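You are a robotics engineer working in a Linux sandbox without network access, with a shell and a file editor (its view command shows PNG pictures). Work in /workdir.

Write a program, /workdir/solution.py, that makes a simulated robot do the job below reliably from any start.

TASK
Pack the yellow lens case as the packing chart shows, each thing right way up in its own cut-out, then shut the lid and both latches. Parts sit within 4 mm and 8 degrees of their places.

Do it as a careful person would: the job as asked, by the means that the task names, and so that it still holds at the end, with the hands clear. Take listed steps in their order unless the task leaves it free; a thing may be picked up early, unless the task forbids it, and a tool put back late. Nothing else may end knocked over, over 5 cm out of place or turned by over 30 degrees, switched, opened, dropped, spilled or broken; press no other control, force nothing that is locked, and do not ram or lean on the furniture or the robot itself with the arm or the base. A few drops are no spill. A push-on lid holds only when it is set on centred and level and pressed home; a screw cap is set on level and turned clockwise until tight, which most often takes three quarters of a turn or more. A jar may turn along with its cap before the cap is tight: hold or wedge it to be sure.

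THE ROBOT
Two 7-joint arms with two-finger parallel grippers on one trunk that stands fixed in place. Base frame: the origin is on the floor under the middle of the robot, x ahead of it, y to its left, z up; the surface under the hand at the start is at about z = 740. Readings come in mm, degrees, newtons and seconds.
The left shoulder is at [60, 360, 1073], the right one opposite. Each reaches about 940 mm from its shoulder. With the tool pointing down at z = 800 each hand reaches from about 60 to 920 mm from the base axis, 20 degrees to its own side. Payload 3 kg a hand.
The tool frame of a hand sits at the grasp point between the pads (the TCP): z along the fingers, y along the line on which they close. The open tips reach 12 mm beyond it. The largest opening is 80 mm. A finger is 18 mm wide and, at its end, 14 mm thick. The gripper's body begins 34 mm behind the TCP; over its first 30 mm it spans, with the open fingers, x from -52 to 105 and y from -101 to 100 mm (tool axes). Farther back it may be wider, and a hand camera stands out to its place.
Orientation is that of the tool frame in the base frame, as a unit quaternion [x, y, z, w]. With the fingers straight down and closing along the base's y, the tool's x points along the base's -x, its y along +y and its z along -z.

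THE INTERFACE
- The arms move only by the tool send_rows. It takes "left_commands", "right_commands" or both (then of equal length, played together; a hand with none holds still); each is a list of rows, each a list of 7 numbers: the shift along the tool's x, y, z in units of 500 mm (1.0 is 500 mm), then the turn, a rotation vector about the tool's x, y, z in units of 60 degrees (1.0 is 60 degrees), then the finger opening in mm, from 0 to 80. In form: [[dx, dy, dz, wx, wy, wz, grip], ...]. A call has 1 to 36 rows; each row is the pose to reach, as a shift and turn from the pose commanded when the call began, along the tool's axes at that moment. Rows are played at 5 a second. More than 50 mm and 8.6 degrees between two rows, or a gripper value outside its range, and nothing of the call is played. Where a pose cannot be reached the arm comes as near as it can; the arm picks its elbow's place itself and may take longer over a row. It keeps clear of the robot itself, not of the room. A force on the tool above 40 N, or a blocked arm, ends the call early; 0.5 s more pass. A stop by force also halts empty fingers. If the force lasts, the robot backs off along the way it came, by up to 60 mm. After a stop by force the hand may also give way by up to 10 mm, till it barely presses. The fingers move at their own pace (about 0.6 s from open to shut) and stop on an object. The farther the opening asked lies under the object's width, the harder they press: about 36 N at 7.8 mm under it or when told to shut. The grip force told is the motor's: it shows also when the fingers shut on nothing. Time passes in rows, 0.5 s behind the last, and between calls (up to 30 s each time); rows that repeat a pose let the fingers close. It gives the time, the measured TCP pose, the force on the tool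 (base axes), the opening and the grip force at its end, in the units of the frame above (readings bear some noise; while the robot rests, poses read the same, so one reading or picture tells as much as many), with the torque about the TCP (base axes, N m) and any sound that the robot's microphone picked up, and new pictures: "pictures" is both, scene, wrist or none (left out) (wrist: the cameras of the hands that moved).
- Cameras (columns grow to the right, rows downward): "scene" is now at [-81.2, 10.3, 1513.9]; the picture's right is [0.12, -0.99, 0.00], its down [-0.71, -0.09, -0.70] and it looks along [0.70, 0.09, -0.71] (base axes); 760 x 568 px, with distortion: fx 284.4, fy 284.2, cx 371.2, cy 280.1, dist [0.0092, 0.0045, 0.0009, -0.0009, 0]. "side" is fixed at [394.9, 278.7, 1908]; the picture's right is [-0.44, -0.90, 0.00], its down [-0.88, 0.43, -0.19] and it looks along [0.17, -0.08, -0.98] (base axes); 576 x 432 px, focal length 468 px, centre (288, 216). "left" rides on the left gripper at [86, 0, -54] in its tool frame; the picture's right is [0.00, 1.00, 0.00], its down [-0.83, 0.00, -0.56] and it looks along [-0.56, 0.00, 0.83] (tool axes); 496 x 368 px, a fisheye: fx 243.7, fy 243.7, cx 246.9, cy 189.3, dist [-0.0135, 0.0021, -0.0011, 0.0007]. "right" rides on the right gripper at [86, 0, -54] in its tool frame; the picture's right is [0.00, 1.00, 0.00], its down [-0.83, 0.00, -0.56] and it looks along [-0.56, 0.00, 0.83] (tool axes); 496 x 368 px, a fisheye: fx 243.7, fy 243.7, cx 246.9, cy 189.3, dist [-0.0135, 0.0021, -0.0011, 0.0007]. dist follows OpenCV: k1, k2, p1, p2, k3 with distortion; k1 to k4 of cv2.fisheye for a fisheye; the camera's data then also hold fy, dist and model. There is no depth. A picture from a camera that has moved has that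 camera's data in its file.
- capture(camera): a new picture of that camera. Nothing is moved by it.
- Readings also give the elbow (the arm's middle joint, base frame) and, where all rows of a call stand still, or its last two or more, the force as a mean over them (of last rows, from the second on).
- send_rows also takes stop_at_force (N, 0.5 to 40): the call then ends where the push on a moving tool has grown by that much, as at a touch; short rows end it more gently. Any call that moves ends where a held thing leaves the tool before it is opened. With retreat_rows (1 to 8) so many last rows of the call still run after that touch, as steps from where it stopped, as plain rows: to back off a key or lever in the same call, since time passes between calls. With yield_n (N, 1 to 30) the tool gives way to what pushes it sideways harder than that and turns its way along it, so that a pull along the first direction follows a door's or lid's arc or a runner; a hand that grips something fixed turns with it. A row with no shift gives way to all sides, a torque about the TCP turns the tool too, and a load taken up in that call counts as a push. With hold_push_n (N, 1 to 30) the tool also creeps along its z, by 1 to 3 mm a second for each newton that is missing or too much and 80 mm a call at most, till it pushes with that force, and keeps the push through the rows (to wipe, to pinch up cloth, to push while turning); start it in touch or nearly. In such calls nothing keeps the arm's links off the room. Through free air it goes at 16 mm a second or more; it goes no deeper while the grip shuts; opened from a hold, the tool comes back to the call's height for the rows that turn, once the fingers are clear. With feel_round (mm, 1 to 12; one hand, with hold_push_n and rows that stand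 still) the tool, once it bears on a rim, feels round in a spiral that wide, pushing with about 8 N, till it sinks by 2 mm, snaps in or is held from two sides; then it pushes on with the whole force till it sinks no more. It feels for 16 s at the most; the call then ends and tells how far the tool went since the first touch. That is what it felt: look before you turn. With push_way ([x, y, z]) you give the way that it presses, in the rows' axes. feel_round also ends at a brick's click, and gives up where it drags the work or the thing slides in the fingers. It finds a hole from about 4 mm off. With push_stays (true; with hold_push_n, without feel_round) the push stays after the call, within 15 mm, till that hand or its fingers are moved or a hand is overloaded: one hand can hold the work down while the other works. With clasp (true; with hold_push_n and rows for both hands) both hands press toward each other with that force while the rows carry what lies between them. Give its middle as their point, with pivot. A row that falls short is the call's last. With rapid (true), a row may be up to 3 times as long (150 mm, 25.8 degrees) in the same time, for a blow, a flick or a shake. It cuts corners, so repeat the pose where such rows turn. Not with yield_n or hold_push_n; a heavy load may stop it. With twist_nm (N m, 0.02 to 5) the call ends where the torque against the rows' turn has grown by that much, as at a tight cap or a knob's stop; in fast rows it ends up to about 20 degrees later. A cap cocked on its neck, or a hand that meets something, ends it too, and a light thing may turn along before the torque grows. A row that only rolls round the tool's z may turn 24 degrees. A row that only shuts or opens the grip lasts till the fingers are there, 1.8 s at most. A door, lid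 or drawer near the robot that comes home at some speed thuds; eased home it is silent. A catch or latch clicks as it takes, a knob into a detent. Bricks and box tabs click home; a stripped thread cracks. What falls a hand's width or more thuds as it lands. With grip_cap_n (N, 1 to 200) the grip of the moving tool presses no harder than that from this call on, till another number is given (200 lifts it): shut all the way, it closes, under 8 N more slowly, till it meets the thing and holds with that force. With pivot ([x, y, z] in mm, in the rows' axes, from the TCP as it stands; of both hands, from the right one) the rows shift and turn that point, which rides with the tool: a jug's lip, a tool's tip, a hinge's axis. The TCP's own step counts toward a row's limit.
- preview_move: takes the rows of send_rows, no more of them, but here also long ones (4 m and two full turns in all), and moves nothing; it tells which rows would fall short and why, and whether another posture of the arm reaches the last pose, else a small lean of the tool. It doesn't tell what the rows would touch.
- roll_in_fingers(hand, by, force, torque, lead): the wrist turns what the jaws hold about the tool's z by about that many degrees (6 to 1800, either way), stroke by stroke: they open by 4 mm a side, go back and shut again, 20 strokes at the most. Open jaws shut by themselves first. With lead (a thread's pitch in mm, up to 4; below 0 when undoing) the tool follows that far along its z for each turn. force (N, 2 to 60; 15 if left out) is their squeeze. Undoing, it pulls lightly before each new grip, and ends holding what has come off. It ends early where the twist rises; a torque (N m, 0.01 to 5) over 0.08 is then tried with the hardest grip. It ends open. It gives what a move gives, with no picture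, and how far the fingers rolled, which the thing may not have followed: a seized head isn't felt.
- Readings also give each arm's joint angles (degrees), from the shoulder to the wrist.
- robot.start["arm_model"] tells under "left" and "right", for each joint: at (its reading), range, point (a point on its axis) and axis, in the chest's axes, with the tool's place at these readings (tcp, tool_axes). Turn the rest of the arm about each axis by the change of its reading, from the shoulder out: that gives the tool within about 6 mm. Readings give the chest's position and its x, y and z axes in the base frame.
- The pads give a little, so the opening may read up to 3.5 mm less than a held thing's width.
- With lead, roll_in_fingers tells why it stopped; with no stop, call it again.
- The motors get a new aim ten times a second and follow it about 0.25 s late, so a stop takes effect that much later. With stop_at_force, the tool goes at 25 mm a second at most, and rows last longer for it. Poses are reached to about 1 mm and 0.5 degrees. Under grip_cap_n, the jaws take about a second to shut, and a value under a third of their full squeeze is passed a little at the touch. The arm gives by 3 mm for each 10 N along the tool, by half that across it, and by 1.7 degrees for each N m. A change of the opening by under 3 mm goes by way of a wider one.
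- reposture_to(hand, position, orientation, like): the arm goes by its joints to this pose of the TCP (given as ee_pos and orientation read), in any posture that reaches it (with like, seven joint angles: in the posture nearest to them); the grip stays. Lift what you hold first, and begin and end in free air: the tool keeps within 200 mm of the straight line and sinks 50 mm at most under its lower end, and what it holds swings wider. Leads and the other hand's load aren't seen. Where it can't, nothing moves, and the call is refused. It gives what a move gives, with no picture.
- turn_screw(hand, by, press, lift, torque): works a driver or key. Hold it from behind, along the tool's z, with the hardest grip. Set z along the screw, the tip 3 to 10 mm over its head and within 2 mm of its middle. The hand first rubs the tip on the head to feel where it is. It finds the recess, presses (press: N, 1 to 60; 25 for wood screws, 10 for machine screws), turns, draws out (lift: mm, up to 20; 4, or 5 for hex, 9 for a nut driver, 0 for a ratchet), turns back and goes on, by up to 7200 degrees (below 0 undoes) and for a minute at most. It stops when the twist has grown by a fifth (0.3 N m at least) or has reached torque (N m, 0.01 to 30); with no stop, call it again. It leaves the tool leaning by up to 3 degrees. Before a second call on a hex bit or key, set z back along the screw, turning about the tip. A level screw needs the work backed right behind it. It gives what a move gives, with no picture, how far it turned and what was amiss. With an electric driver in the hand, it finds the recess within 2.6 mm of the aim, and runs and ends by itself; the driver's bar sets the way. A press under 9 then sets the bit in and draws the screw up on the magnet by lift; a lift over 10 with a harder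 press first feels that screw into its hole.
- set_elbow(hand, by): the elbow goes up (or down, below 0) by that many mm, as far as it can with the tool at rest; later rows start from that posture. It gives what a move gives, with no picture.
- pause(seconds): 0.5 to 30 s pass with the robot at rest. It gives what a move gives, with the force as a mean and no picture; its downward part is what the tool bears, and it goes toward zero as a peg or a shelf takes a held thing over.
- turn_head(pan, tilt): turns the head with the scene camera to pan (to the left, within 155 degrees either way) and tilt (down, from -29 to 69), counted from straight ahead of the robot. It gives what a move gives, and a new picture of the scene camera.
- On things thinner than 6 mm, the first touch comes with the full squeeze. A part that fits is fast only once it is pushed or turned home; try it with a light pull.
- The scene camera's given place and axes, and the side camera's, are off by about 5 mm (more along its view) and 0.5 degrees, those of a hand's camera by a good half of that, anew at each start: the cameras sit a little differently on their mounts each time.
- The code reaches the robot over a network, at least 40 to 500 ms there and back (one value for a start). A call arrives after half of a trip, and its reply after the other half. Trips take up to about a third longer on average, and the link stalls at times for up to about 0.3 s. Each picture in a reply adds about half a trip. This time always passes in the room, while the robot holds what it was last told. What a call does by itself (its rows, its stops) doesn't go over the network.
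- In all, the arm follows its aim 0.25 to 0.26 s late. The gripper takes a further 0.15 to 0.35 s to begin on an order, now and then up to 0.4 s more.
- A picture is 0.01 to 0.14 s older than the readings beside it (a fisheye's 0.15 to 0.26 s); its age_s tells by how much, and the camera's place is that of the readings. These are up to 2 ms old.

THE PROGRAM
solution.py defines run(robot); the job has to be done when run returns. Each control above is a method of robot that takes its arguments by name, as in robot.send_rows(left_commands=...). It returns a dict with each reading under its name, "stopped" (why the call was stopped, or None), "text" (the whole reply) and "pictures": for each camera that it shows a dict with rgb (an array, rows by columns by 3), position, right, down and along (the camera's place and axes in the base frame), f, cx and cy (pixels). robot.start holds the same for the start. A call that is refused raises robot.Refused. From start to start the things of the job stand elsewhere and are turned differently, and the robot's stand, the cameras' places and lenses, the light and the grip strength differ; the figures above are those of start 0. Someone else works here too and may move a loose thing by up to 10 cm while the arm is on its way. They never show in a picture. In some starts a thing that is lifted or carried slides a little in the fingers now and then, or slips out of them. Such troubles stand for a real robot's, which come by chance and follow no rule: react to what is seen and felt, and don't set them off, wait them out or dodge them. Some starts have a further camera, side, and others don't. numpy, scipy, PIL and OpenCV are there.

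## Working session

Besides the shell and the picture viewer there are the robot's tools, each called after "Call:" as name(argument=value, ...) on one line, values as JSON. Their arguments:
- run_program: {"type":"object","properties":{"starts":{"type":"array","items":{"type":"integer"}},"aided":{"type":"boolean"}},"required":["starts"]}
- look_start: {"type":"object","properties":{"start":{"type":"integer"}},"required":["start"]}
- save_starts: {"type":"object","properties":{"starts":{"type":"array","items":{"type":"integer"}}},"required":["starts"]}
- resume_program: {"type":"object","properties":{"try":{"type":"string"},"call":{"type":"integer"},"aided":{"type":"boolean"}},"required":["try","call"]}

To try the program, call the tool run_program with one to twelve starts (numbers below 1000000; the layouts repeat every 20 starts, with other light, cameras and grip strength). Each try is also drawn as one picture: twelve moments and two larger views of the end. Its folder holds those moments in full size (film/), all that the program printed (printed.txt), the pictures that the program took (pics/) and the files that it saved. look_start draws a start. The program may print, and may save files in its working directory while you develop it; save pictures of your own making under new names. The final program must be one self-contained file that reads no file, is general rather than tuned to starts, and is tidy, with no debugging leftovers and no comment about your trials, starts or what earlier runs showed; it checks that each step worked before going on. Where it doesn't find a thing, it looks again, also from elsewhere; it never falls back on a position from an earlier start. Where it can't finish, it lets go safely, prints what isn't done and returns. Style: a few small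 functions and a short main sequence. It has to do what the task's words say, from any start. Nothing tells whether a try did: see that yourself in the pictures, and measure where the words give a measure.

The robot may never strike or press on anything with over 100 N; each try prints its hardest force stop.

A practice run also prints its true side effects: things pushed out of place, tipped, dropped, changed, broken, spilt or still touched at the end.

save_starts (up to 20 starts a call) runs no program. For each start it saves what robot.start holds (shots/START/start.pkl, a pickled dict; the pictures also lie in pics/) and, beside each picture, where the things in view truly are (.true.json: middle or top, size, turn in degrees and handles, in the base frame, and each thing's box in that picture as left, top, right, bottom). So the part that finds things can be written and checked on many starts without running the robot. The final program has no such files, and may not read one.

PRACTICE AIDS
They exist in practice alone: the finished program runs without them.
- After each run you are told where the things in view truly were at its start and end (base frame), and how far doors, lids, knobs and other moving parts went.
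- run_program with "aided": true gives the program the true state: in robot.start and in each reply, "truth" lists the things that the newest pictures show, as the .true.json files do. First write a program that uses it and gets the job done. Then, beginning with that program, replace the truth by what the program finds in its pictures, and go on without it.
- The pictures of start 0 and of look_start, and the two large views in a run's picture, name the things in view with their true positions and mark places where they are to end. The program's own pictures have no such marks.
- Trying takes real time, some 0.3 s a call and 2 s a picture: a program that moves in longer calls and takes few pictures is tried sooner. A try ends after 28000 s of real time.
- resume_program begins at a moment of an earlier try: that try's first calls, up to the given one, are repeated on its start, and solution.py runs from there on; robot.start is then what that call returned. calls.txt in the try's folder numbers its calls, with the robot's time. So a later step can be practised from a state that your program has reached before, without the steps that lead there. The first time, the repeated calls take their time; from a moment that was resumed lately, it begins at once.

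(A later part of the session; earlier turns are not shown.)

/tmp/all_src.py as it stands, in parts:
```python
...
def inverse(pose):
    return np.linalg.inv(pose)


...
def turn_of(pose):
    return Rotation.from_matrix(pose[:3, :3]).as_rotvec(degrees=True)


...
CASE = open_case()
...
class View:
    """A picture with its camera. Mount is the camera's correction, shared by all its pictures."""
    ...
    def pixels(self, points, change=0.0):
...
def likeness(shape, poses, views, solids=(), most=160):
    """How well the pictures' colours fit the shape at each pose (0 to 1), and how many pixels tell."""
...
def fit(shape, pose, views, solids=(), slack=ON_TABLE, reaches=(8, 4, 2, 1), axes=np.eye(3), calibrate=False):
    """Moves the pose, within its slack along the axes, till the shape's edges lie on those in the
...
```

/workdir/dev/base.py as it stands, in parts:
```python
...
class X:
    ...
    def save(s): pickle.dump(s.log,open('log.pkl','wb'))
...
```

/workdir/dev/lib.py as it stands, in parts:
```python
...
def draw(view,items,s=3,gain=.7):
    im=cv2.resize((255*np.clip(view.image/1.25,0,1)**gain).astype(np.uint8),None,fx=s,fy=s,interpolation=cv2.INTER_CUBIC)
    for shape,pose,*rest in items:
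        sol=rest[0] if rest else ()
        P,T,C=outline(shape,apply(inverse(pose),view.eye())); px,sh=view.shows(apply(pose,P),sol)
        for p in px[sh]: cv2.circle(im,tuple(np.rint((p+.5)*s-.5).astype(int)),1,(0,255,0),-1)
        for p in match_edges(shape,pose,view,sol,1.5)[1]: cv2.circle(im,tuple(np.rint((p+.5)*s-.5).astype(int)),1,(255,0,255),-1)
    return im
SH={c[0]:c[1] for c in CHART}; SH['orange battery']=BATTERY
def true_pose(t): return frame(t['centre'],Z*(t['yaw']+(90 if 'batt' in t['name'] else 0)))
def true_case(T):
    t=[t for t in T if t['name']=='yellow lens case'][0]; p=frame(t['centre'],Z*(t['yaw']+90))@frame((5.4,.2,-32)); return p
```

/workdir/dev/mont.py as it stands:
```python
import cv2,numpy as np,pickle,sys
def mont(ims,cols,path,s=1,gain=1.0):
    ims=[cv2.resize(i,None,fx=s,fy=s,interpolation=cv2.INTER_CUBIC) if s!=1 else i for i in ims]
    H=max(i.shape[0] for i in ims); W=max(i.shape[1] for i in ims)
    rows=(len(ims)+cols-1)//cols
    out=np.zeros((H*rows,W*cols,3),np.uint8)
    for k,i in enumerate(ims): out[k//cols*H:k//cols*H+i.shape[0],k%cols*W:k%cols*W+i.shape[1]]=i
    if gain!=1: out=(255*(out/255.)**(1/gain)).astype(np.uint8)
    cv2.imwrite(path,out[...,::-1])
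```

View /workdir/pics/a.png

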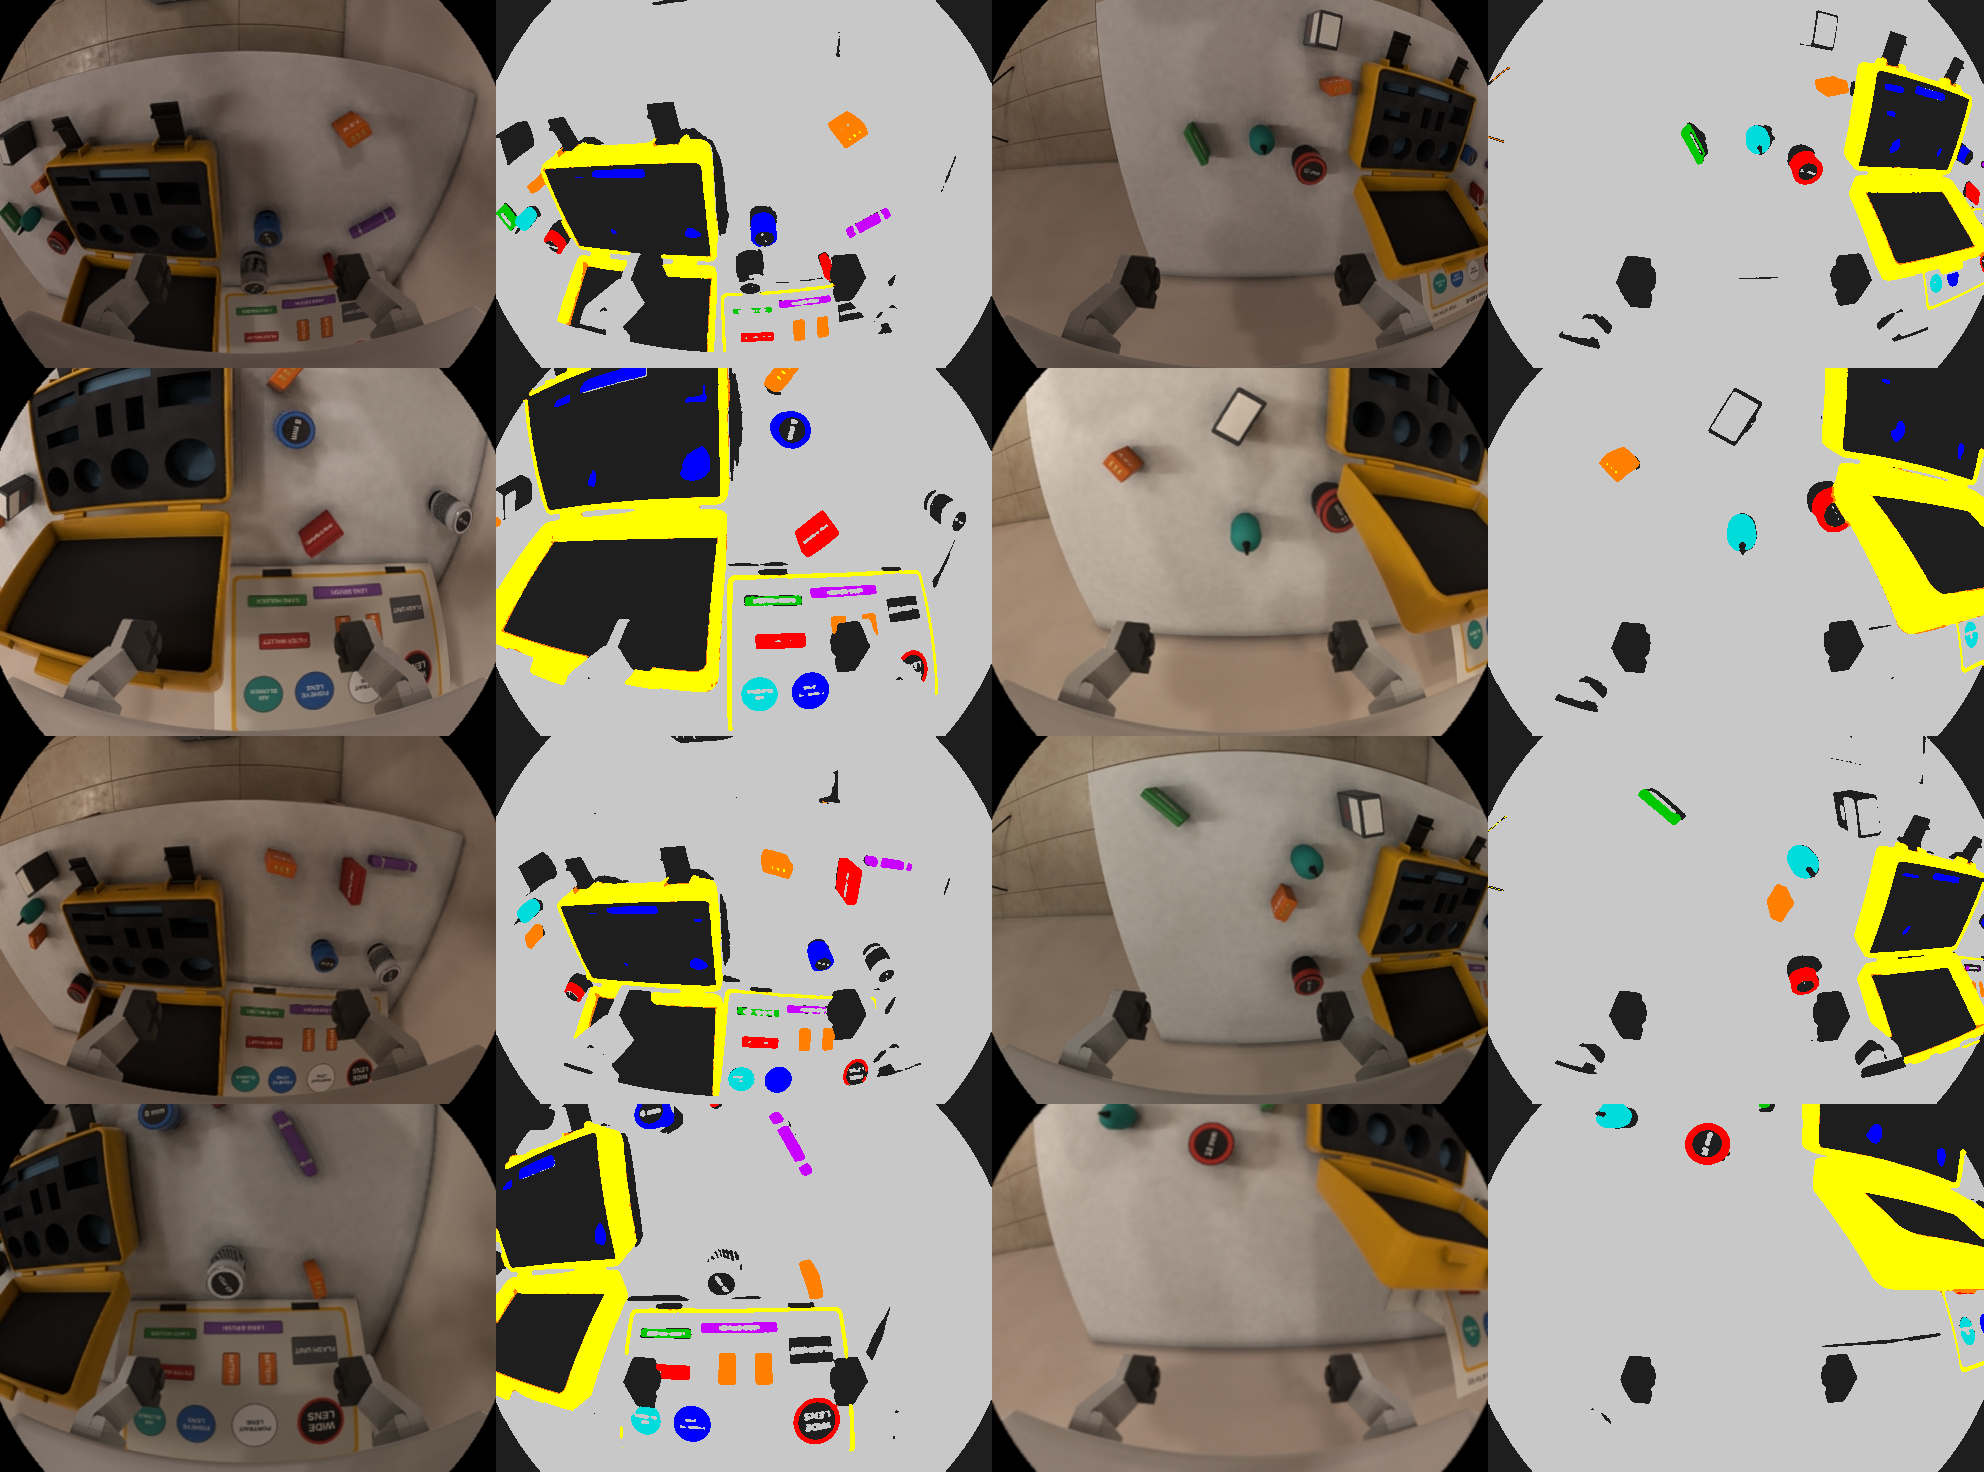

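```bash
cd /workdir; cat > /tmp/t2.py <<'E'
exec(open('/workdir/dev/lib.py').read())
L=pickle.load(open('/workdir/runs/003_start6/log.pkl','rb'))
for i,l in enumerate(L): print(i,l['tag'],l['cam'],l['T'][l['cam']][:3,3] if l['cam'] in l['T'] else '')
m=np.zeros(6)
T=L[1]['truth']; print([t for t in T if 'case' in t['name']])
C=true_case(T); print(C)
V=[View(l['pic'],m) for l in L[1:23]]
t=time.time()
for v in V:
    p,q=fit(CASE,C,[v]); print((inverse(C)@p)[:3,3],turn_of(inverse(C)@p),q)
print(time.time()-t)
p,q=fit(CASE,C,V,calibrate=True,slack=(30,30,10,1e-3,1e-3,30)); print((inverse(C)@p)[:3,3],turn_of(inverse(C)@p),q,m)
mont([draw(V[k],[(CASE,p)],2) for k in (0,5,10,15)],2,'/workdir/pics/a.png')
E
python3 /tmp/t2.py
```

```text
0  scene 
1 case right [ 555.4   49.3 1060.7]
2 case right [559.1  47.7 961.6]
3 case right [556.4  47.8 899.6]
4 case right [528.3  45.2 898.6]
5 case right [532.5 116.3 877.1]
6 case right [541.5 -21.4 881.3]
7 case right [514.9  51.5 903. ]
8 case right [438.8  47.9 898.1]
9 case right [456.7  47.3 900.6]
10 case right [516.4  49.2 929.1]
11 case right [517.9 108.  927.7]
12 case right [518.5  47.4 931.8]
13 case right [515.7  48.4 931.4]
14 case right [517.4 -12.2 929.3]
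15 case right [516.8  47.5 929.1]
16 case right [357.5  46.  858.2]
17 case right [335.5 -37.  831.6]
18 case right [ 406.  -100.2  880.3]
19 case right [ 428.9 -132.1  851. ]
20 case right [ 427.8 -132.1 1057.5]
21 case right [ 616.5 -179.6 1061.1]
22 case right [ 615.3 -182.1  929. ]
23 wide lens right [ 641.  -216.9  869.5]
24 portrait lens left [573.9 369.1 884.1]
25 fisheye lens left [431.  240.3 859. ]
26 air blower right [ 618.9 -353.5  896.7]
27 flash unit right [ 508.5 -234.3  884.3]
28 orange battery right [ 685.4 -431.1  863. ]
29 orange battery left [737.5 461.2 864.5]
30 filter wallet left [617.8 290.9 871.3]
31 card holder right [ 496.2 -314.5  855.3]
32 lens brush left [532.  264.7 831.9]
33 chart left [707.2 361.8 926.3]
34 fingers left [ 458.3  346.7 1003.7]
35 fingers left [ 458.3  346.7 1003.7]
36 fingers left [ 458.3  346.7 1003.7]
37 fingers left [ 458.3  346.7 1003.7]
[{'name': 'lens case lid', 'centre': [713.0, 48.0, 898.0], 'handles': [[714.0, 48.0, 1004.0]], 'moves': 'turns', 'axis': [0.0, 1.0, 0.0], 'pivot': [662.0, 48.0, 804.0], 'now': 100.0, 'shut_open': [0.0, 100.0]}, {'name': 'yellow lens case', 'centre': [557.0, 48.0, 772.0], 'size': [280.0, 202.0, 64.0], 'yaw': -90.0, 'tilt': 0, 'foot_top_z': [740.0, 804.0]}, {'name': 'left lens case latch', 'centre': [431.0, 133.0, 776.0], 'handles': [[408.0, 133.0, 784.0]], 'moves': 'turns', 'axis': [0.0, -1.0, 0.0], 'pivot': [461.0, 133.0, 770.0], 'now': 70.0, 'shut_open': [0.0, 70.0]}, {'name': 'right lens case latch', 'centre': [431.0, -37.0, 776.0], 'handles': [[408.0, -37.0, 784.0]], 'moves': 'turns', 'axis': [0.0, -1.0, 0.0], 'pivot': [461.0, -37.0, 770.0], 'now': 70.0, 'shut_open': [0.0, 70.0]}]
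[[  1.    0.    0.  562.4]
 [  0.    1.    0.   48.2]
 [  0.    0.    1.  740. ]
 [  0.    0.    0.    1. ]]
[-0.04 -1.21  0.  ] [-0.   -0.   -0.01] 0.9626749611197511
[ 0.27 -1.02  0.  ] [-0.   -0.   -0.06] 0.9315866084425036
[ 0.97 -0.62  0.  ] [ 0.   -0.   -0.02] 0.851528384279476
[ 0.68 -0.62  0.  ] [ 0.   -0.   -0.09] 0.7933042212518195
[ 0.78 -0.78  0.  ] [-0.   -0.   -0.01] 0.8538102643856921
[ 0.8  -0.59  0.  ] [ 0.   -0.    0.06] 0.8289269051321928
[ 0.84 -0.81  0.  ] [-0.   -0.    0.05] 0.901018922852984
[ 0.94 -0.68 -0.  ] [0.   0.   0.09] 0.7874818049490538
[ 0.88 -1.05  0.  ] [-0.    0.    0.11] 0.9243085880640466
[ 1.36 -0.48  0.  ] [-0.   -0.   -0.09] 0.9281437125748503
[0.93 0.35 0.  ] [ 0.   0.  -0.1] 0.9603448275862069
[ 1.19 -0.21  0.  ] [-0.   -0.    0.12] 0.9471228615863142
[-0.3  -0.85  0.  ] [-0.   -0.    0.05] 0.9443585780525502
[-0.72 -0.07  0.  ] [-0.   -0.    0.02] 0.933786078098472
[ 0.54 -0.95  0.  ] [-0.   -0.   -0.02] 0.9446870451237264
[ 1.24 -1.6  -0.  ] [-0.    0.   -0.22] 0.5633187772925764
[ 2.52 -1.13 -0.  ] [-0.    0.   -0.65] 0.3537117903930131
[2.17 0.14 0.  ] [-0.  0. -0.] 0.7117903930131004
[1.98 1.32 0.  ] [-0.   -0.    0.13] 0.49344978165938863
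[ 0.78  0.61 -0.  ] [-0.    0.   -0.05] 0.8631732168850073
[ 1.07  1.25 -0.  ] [-0.    0.   -0.19] 0.8746312684365781
[0.64 3.25 0.  ] [-0.    0.   -0.21] 0.7208271787296898
0.5343148708343506
[-0.01  0.18  0.23] [-0.    0.    0.04] 0.8329644487480979 [ 0.9  -1.11  0.55 -0.16  0.02 -0.03]
```

View /workdir/pics/a.png

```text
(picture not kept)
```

```bash
cd /workdir; cat > /tmp/t3.py <<'E'
exec(open('/workdir/dev/lib.py').read())
L=pickle.load(open('/workdir/runs/003_start6/log.pkl','rb'))
M={'right':np.array([.9,-1.1,.55,-.16,.02,-.03]),'left':np.zeros(6)}
# calibrate left on the case with run 006
L6=pickle.load(open('/workdir/runs/006_start6/log.pkl','rb'))
C=true_case(L[1]['truth'])
V=[View(l['pic'],M['left']) for l in L6[6:] if l['cam']=='left']+[View(l['pic'],M['left']) for l in L[23:33] if l['cam']=='left']
for k in range(2):
    p,q=fit(CASE,C,V,calibrate=True,slack=(1e-2,)*6); print(q,M['left'])
np.save('/workdir/dev/m6.npy',np.array([M['left'],M['right']]))
ims=[]
for l in L[23:33]:
    v=View(l['pic'],M[l['cam']])
    t=min([t for t in l['truth'] if t['name']==l['tag']],key=lambda t:np.linalg.norm(t['centre']-l['T'][l['cam']][:3,3]))
    P=true_pose(t); s=SH[l['tag']]
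    p,q=fit(s,P,[v]); print(l['tag'],(p-P)[:3,3],turn_of(inverse(P)@p),q,likeness(s,p[None],[v]))
    im=draw(v,[(s,p)],4); c=(v.pixels(p[:3,3][None])[0]*4).astype(int)
    ims.append(np.pad(im,((240,240),(240,240),(0,0)))[c[1]:c[1]+480,c[0]:c[0]+480])
mont(ims,4,'/workdir/pics/a.png')
E
python3 /tmp/t3.py
```

```text
0.5272229096694361 [-5.54  0.42 -3.7   0.13  0.03  0.13]
0.5272229096694361 [-5.54  0.42 -3.7   0.13  0.03  0.13]
wide lens [-0.81  0.09  0.  ] [-0.    0.    3.92] 0.5284974093264249 (array([0.83]), array([120.1]))
portrait lens [-0.37 -0.16  0.  ] [ 0.    0.   -1.92] 0.7123287671232876 (array([0.88]), array([179.45]))
fisheye lens [-0.33 -0.08 -0.  ] [-0.   -0.    1.12] 0.8176470588235294 (array([0.78]), array([95.54]))
air blower [ 0.4   0.03 -0.  ] [0.   0.   2.05] 0.8813559322033898 (array([0.94]), array([52.57]))
flash unit [-0.45  0.35 -0.  ] [-0.    0.    0.28] 0.8306451612903226 (array([0.97]), array([74.25]))
orange battery [-0.24  0.31  0.  ] [-0.    0.    0.04] 0.9137931034482759 (array([0.92]), array([25.6]))
orange battery [-0.22  0.28  0.  ] [-0.   -0.   -0.24] 0.8632478632478633 (array([0.91]), array([25.47]))
filter wallet [ 0.4  -0.14 -0.  ] [-0.  -0.   0.7] 0.8307692307692308 (array([0.9]), array([38.9]))
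card holder [-0.13  0.8  -0.  ] [-0.  0. -1.] 0.7538461538461538 (array([0.85]), array([48.47]))
lens brush [ 0.03 -0.27 -0.  ] [0.   0.   0.23] 0.8 (array([0.77]), array([47.26]))
```

View /workdir/pics/a.png

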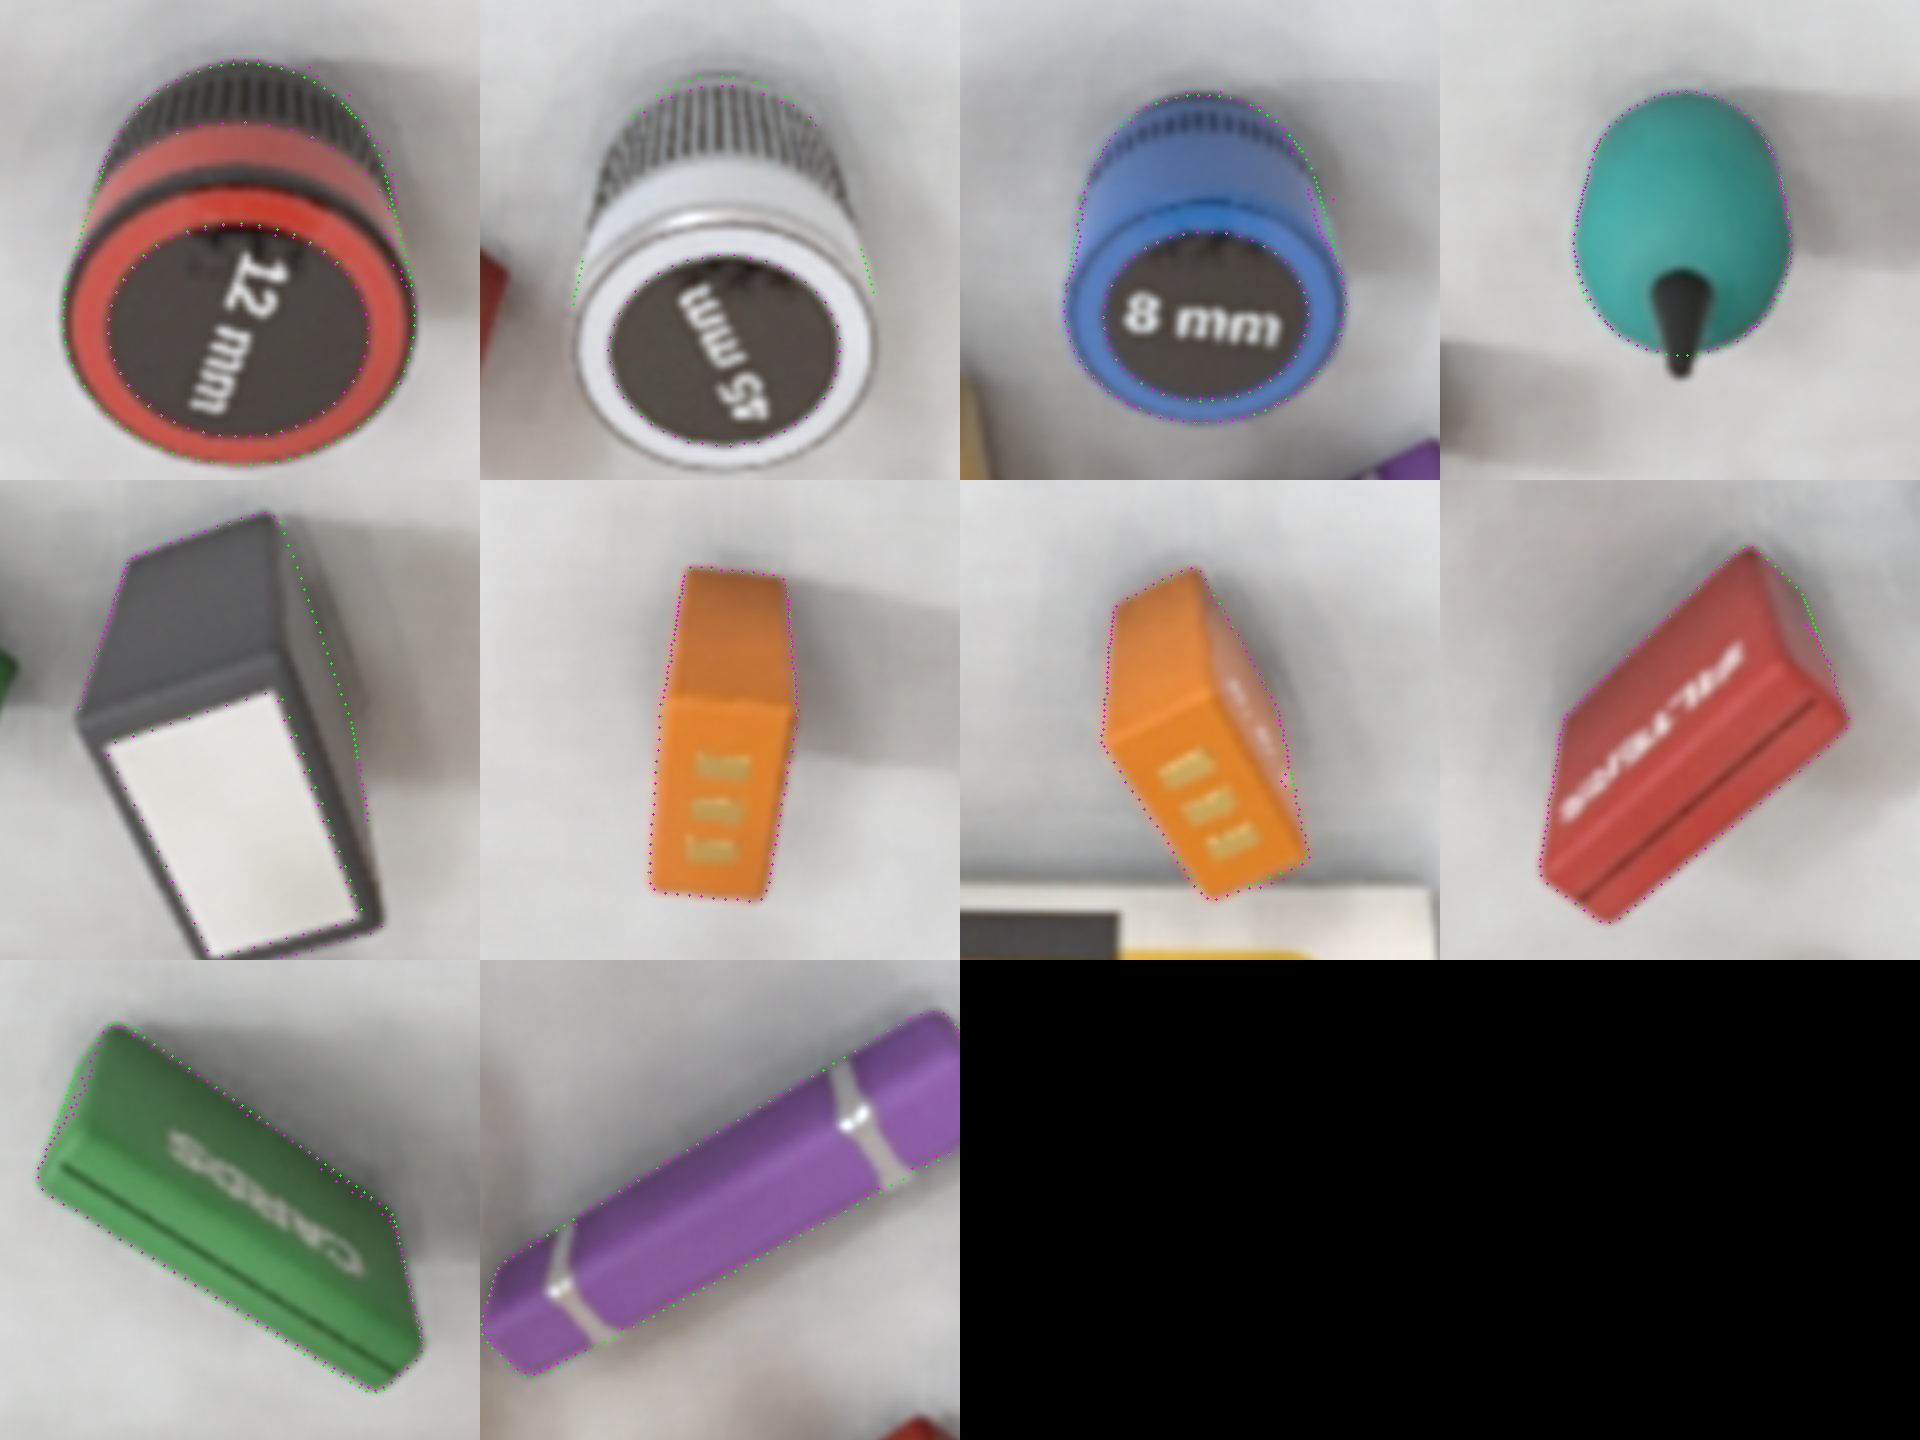

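```bash
cd /workdir; cat > /tmp/t4.py <<'E'
exec(open('/workdir/dev/lib.py').read())
d=pickle.load(open('/workdir/shots/0/start.pkl','rb'))
print(d.keys())
for h in ('left','right'):
    print(h)
    m=d['arm_model'][h]
    for k,v in m.items():
        if isinstance(v,list) and isinstance(v[0],dict):
            for j in v: print('  ',j)
        else: print(k,v)
L=pickle.load(open('/workdir/runs/006_start6/log.pkl','rb'))
mont([l['pic']['rgb'] for l in L[:6]],3,'/workdir/pics/a.png',1,1.3)
E
python3 /tmp/t4.py; ls runs/006_start6 runs/006_start6/film; head -c 1500 runs/006_start6/calls.txt
```

```text
dict_keys(['stopped', 'text', 'clock', 'left_ee_pos', 'left_orientation', 'left_ft_force', 'left_moment', 'left_grip_width', 'left_grip_force', 'left_joint angles', 'left_elbow', 'right_ee_pos', 'right_orientation', 'right_ft_force', 'right_moment', 'right_grip_width', 'right_grip_force', 'right_joint angles', 'right_elbow', 'chest position', 'chest axes', 'head pan, tilt', 'pictures', 'arm_model'])
left
at [5.67, -7.06, 3.56, 137.73, 0.58, 49.33, 8.85]
range [[-164.0, 164.0], [-99.0, 99.0], [-164.0, 164.0], [6.0, 174.0], [-164.0, 164.0], [-33.0, 179.0], [-209.0, 119.0]]
point [[60.0, 360.0, 0.0], [60.0, 360.0, 0.0], [21.4, 363.8, 313.6], [102.2, 350.7, 323.7], [442.9, 296.9, 136.0], [442.9, 296.9, 136.0], [529.9, 283.4, 28.9]]
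axis [[0.0, 0.0, -1.0], [0.0987, 0.9951, 0.0], [0.1222, -0.0121, -0.9924], [0.1599, 0.9871, 0.0076], [-0.7493, 0.1163, 0.6519], [0.1534, 0.9882, 0.0], [0.0002, 0.0, 1.0]]
slides [False, False, False, False, False, False, False]
tcp [529.9, 283.4, -71.1]
tool_axes [[-1.0, -0.0004, 0.0002], [-0.0004, 1.0, 0.0], [-0.0002, 0.0, -1.0]]
right
at [5.78, 6.86, 5.1, 105.55, -0.66, 67.63, 11.08]
range [[-164.0, 164.0], [-99.0, 99.0], [-164.0, 164.0], [6.0, 174.0], [-164.0, 164.0], [-33.0, 179.0], [-209.0, 119.0]]
point [[60.0, -360.0, 0.0], [60.0, -360.0, 0.0], [97.6, -356.2, 313.7], [178.0, -340.7, 303.9], [557.4, -267.2, 234.0], [557.4, -267.2, 234.0], [643.8, -250.2, 127.0]]
axis [[0.0, 0.0, 1.0], [-0.1008, 0.9949, 0.0], [0.1188, 0.012, 0.9928], [-0.1882, 0.9821, 0.0106], [0.9074, 0.1781, -0.3807], [-0.1925, 0.9813, 0.0], [-0.0001, 0.0, -1.0]]
slides [False, False, False, False, False, False, False]
tcp [643.8, -250.2, 27.0]
tool_axes [[-1.0, -0.0003, 0.0001], [-0.0003, 1.0, 0.0], [-0.0001, 0.0, -1.0]]
runs/006_start6:
calls.txt
film
film.png
log.pkl
pics
printed.txt
solution.py

runs/006_start6/film:
00_0s.png
01_18s.png
02_40s.png
03_63s.png
04_83s.png
05_112s.png
06_133s.png
07_167s.png
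08_200s.png
09_252s.png
10_300s.png
11_370s.png
1 1.8 s send_rows
2 5.2 s send_rows
3 5.4 s capture
4 5.5 s capture
5 8.9 s send_rows
6 9.0 s capture
7 9.2 s capture
8 11.9 s send_rows
9 12.0 s capture
10 17.5 s send_rows
11 17.6 s capture
12 20.9 s send_rows
13 24.4 s send_rows
14 26.4 s send_rows
15 27.8 s send_rows
16 27.9 s capture
17 30.8 s send_rows
18 31.7 s send_rows
19 33.9 s send_rows
20 34.0 s capture
21 35.5 s send_rows
22 35.6 s capture
23 39.8 s send_rows
24 40.6 s send_rows
25 41.4 s send_rows
26 42.2 s send_rows
27 43.1 s send_rows
28 43.9 s send_rows
29 44.7 s send_rows
30 45.6 s send_rows
31 46.4 s send_rows
32 46.5 s capture
33 50.7 s send_rows
34 52.5 s send_rows
35 53.7 s send_rows
36 53.8 s capture
37 56.9 s send_rows
38 58.8 s send_rows
39 60.0 s send_rows
40 60.1 s capture
41 63.0 s send_rows
42 63.9 s send_rows
43 66.1 s send_rows
44 66.2 s capture
45 67.7 s send_rows
46 67.8 s capture
47 71.9 s send_rows
48 72.8 s send_rows
49 72.9 s capture
50 77.2 s send_rows
51 79.0 s send_rows
52 80.2 s send_rows
53 80.4 s capture
54 83.3 s send_rows
55 85.7 s send_rows
56 87.1 s send_rows
57 87.3 s capture
58 90.2 s send_rows
59 91.0 s send_rows
60 93.2 s send_rows
61 93.3 s capture
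62 94.8 s send_rows
63 95.0 s capture
64 99.7 s send_rows
65 100.5 s send_rows
66 101.3 s send_rows
67 102.2 s send_rows
68 103.0 s send_rows
69 103.8 s send_rows
70 104.7 s send_rows
71 105.5 s send_rows
72 105.6 s capture
73 108.9 s send_rows
74 110.9 s send_rows
75 112.3 s send_rows
76 112.5 s capture
77 116.5 s send_rows
78 11
```

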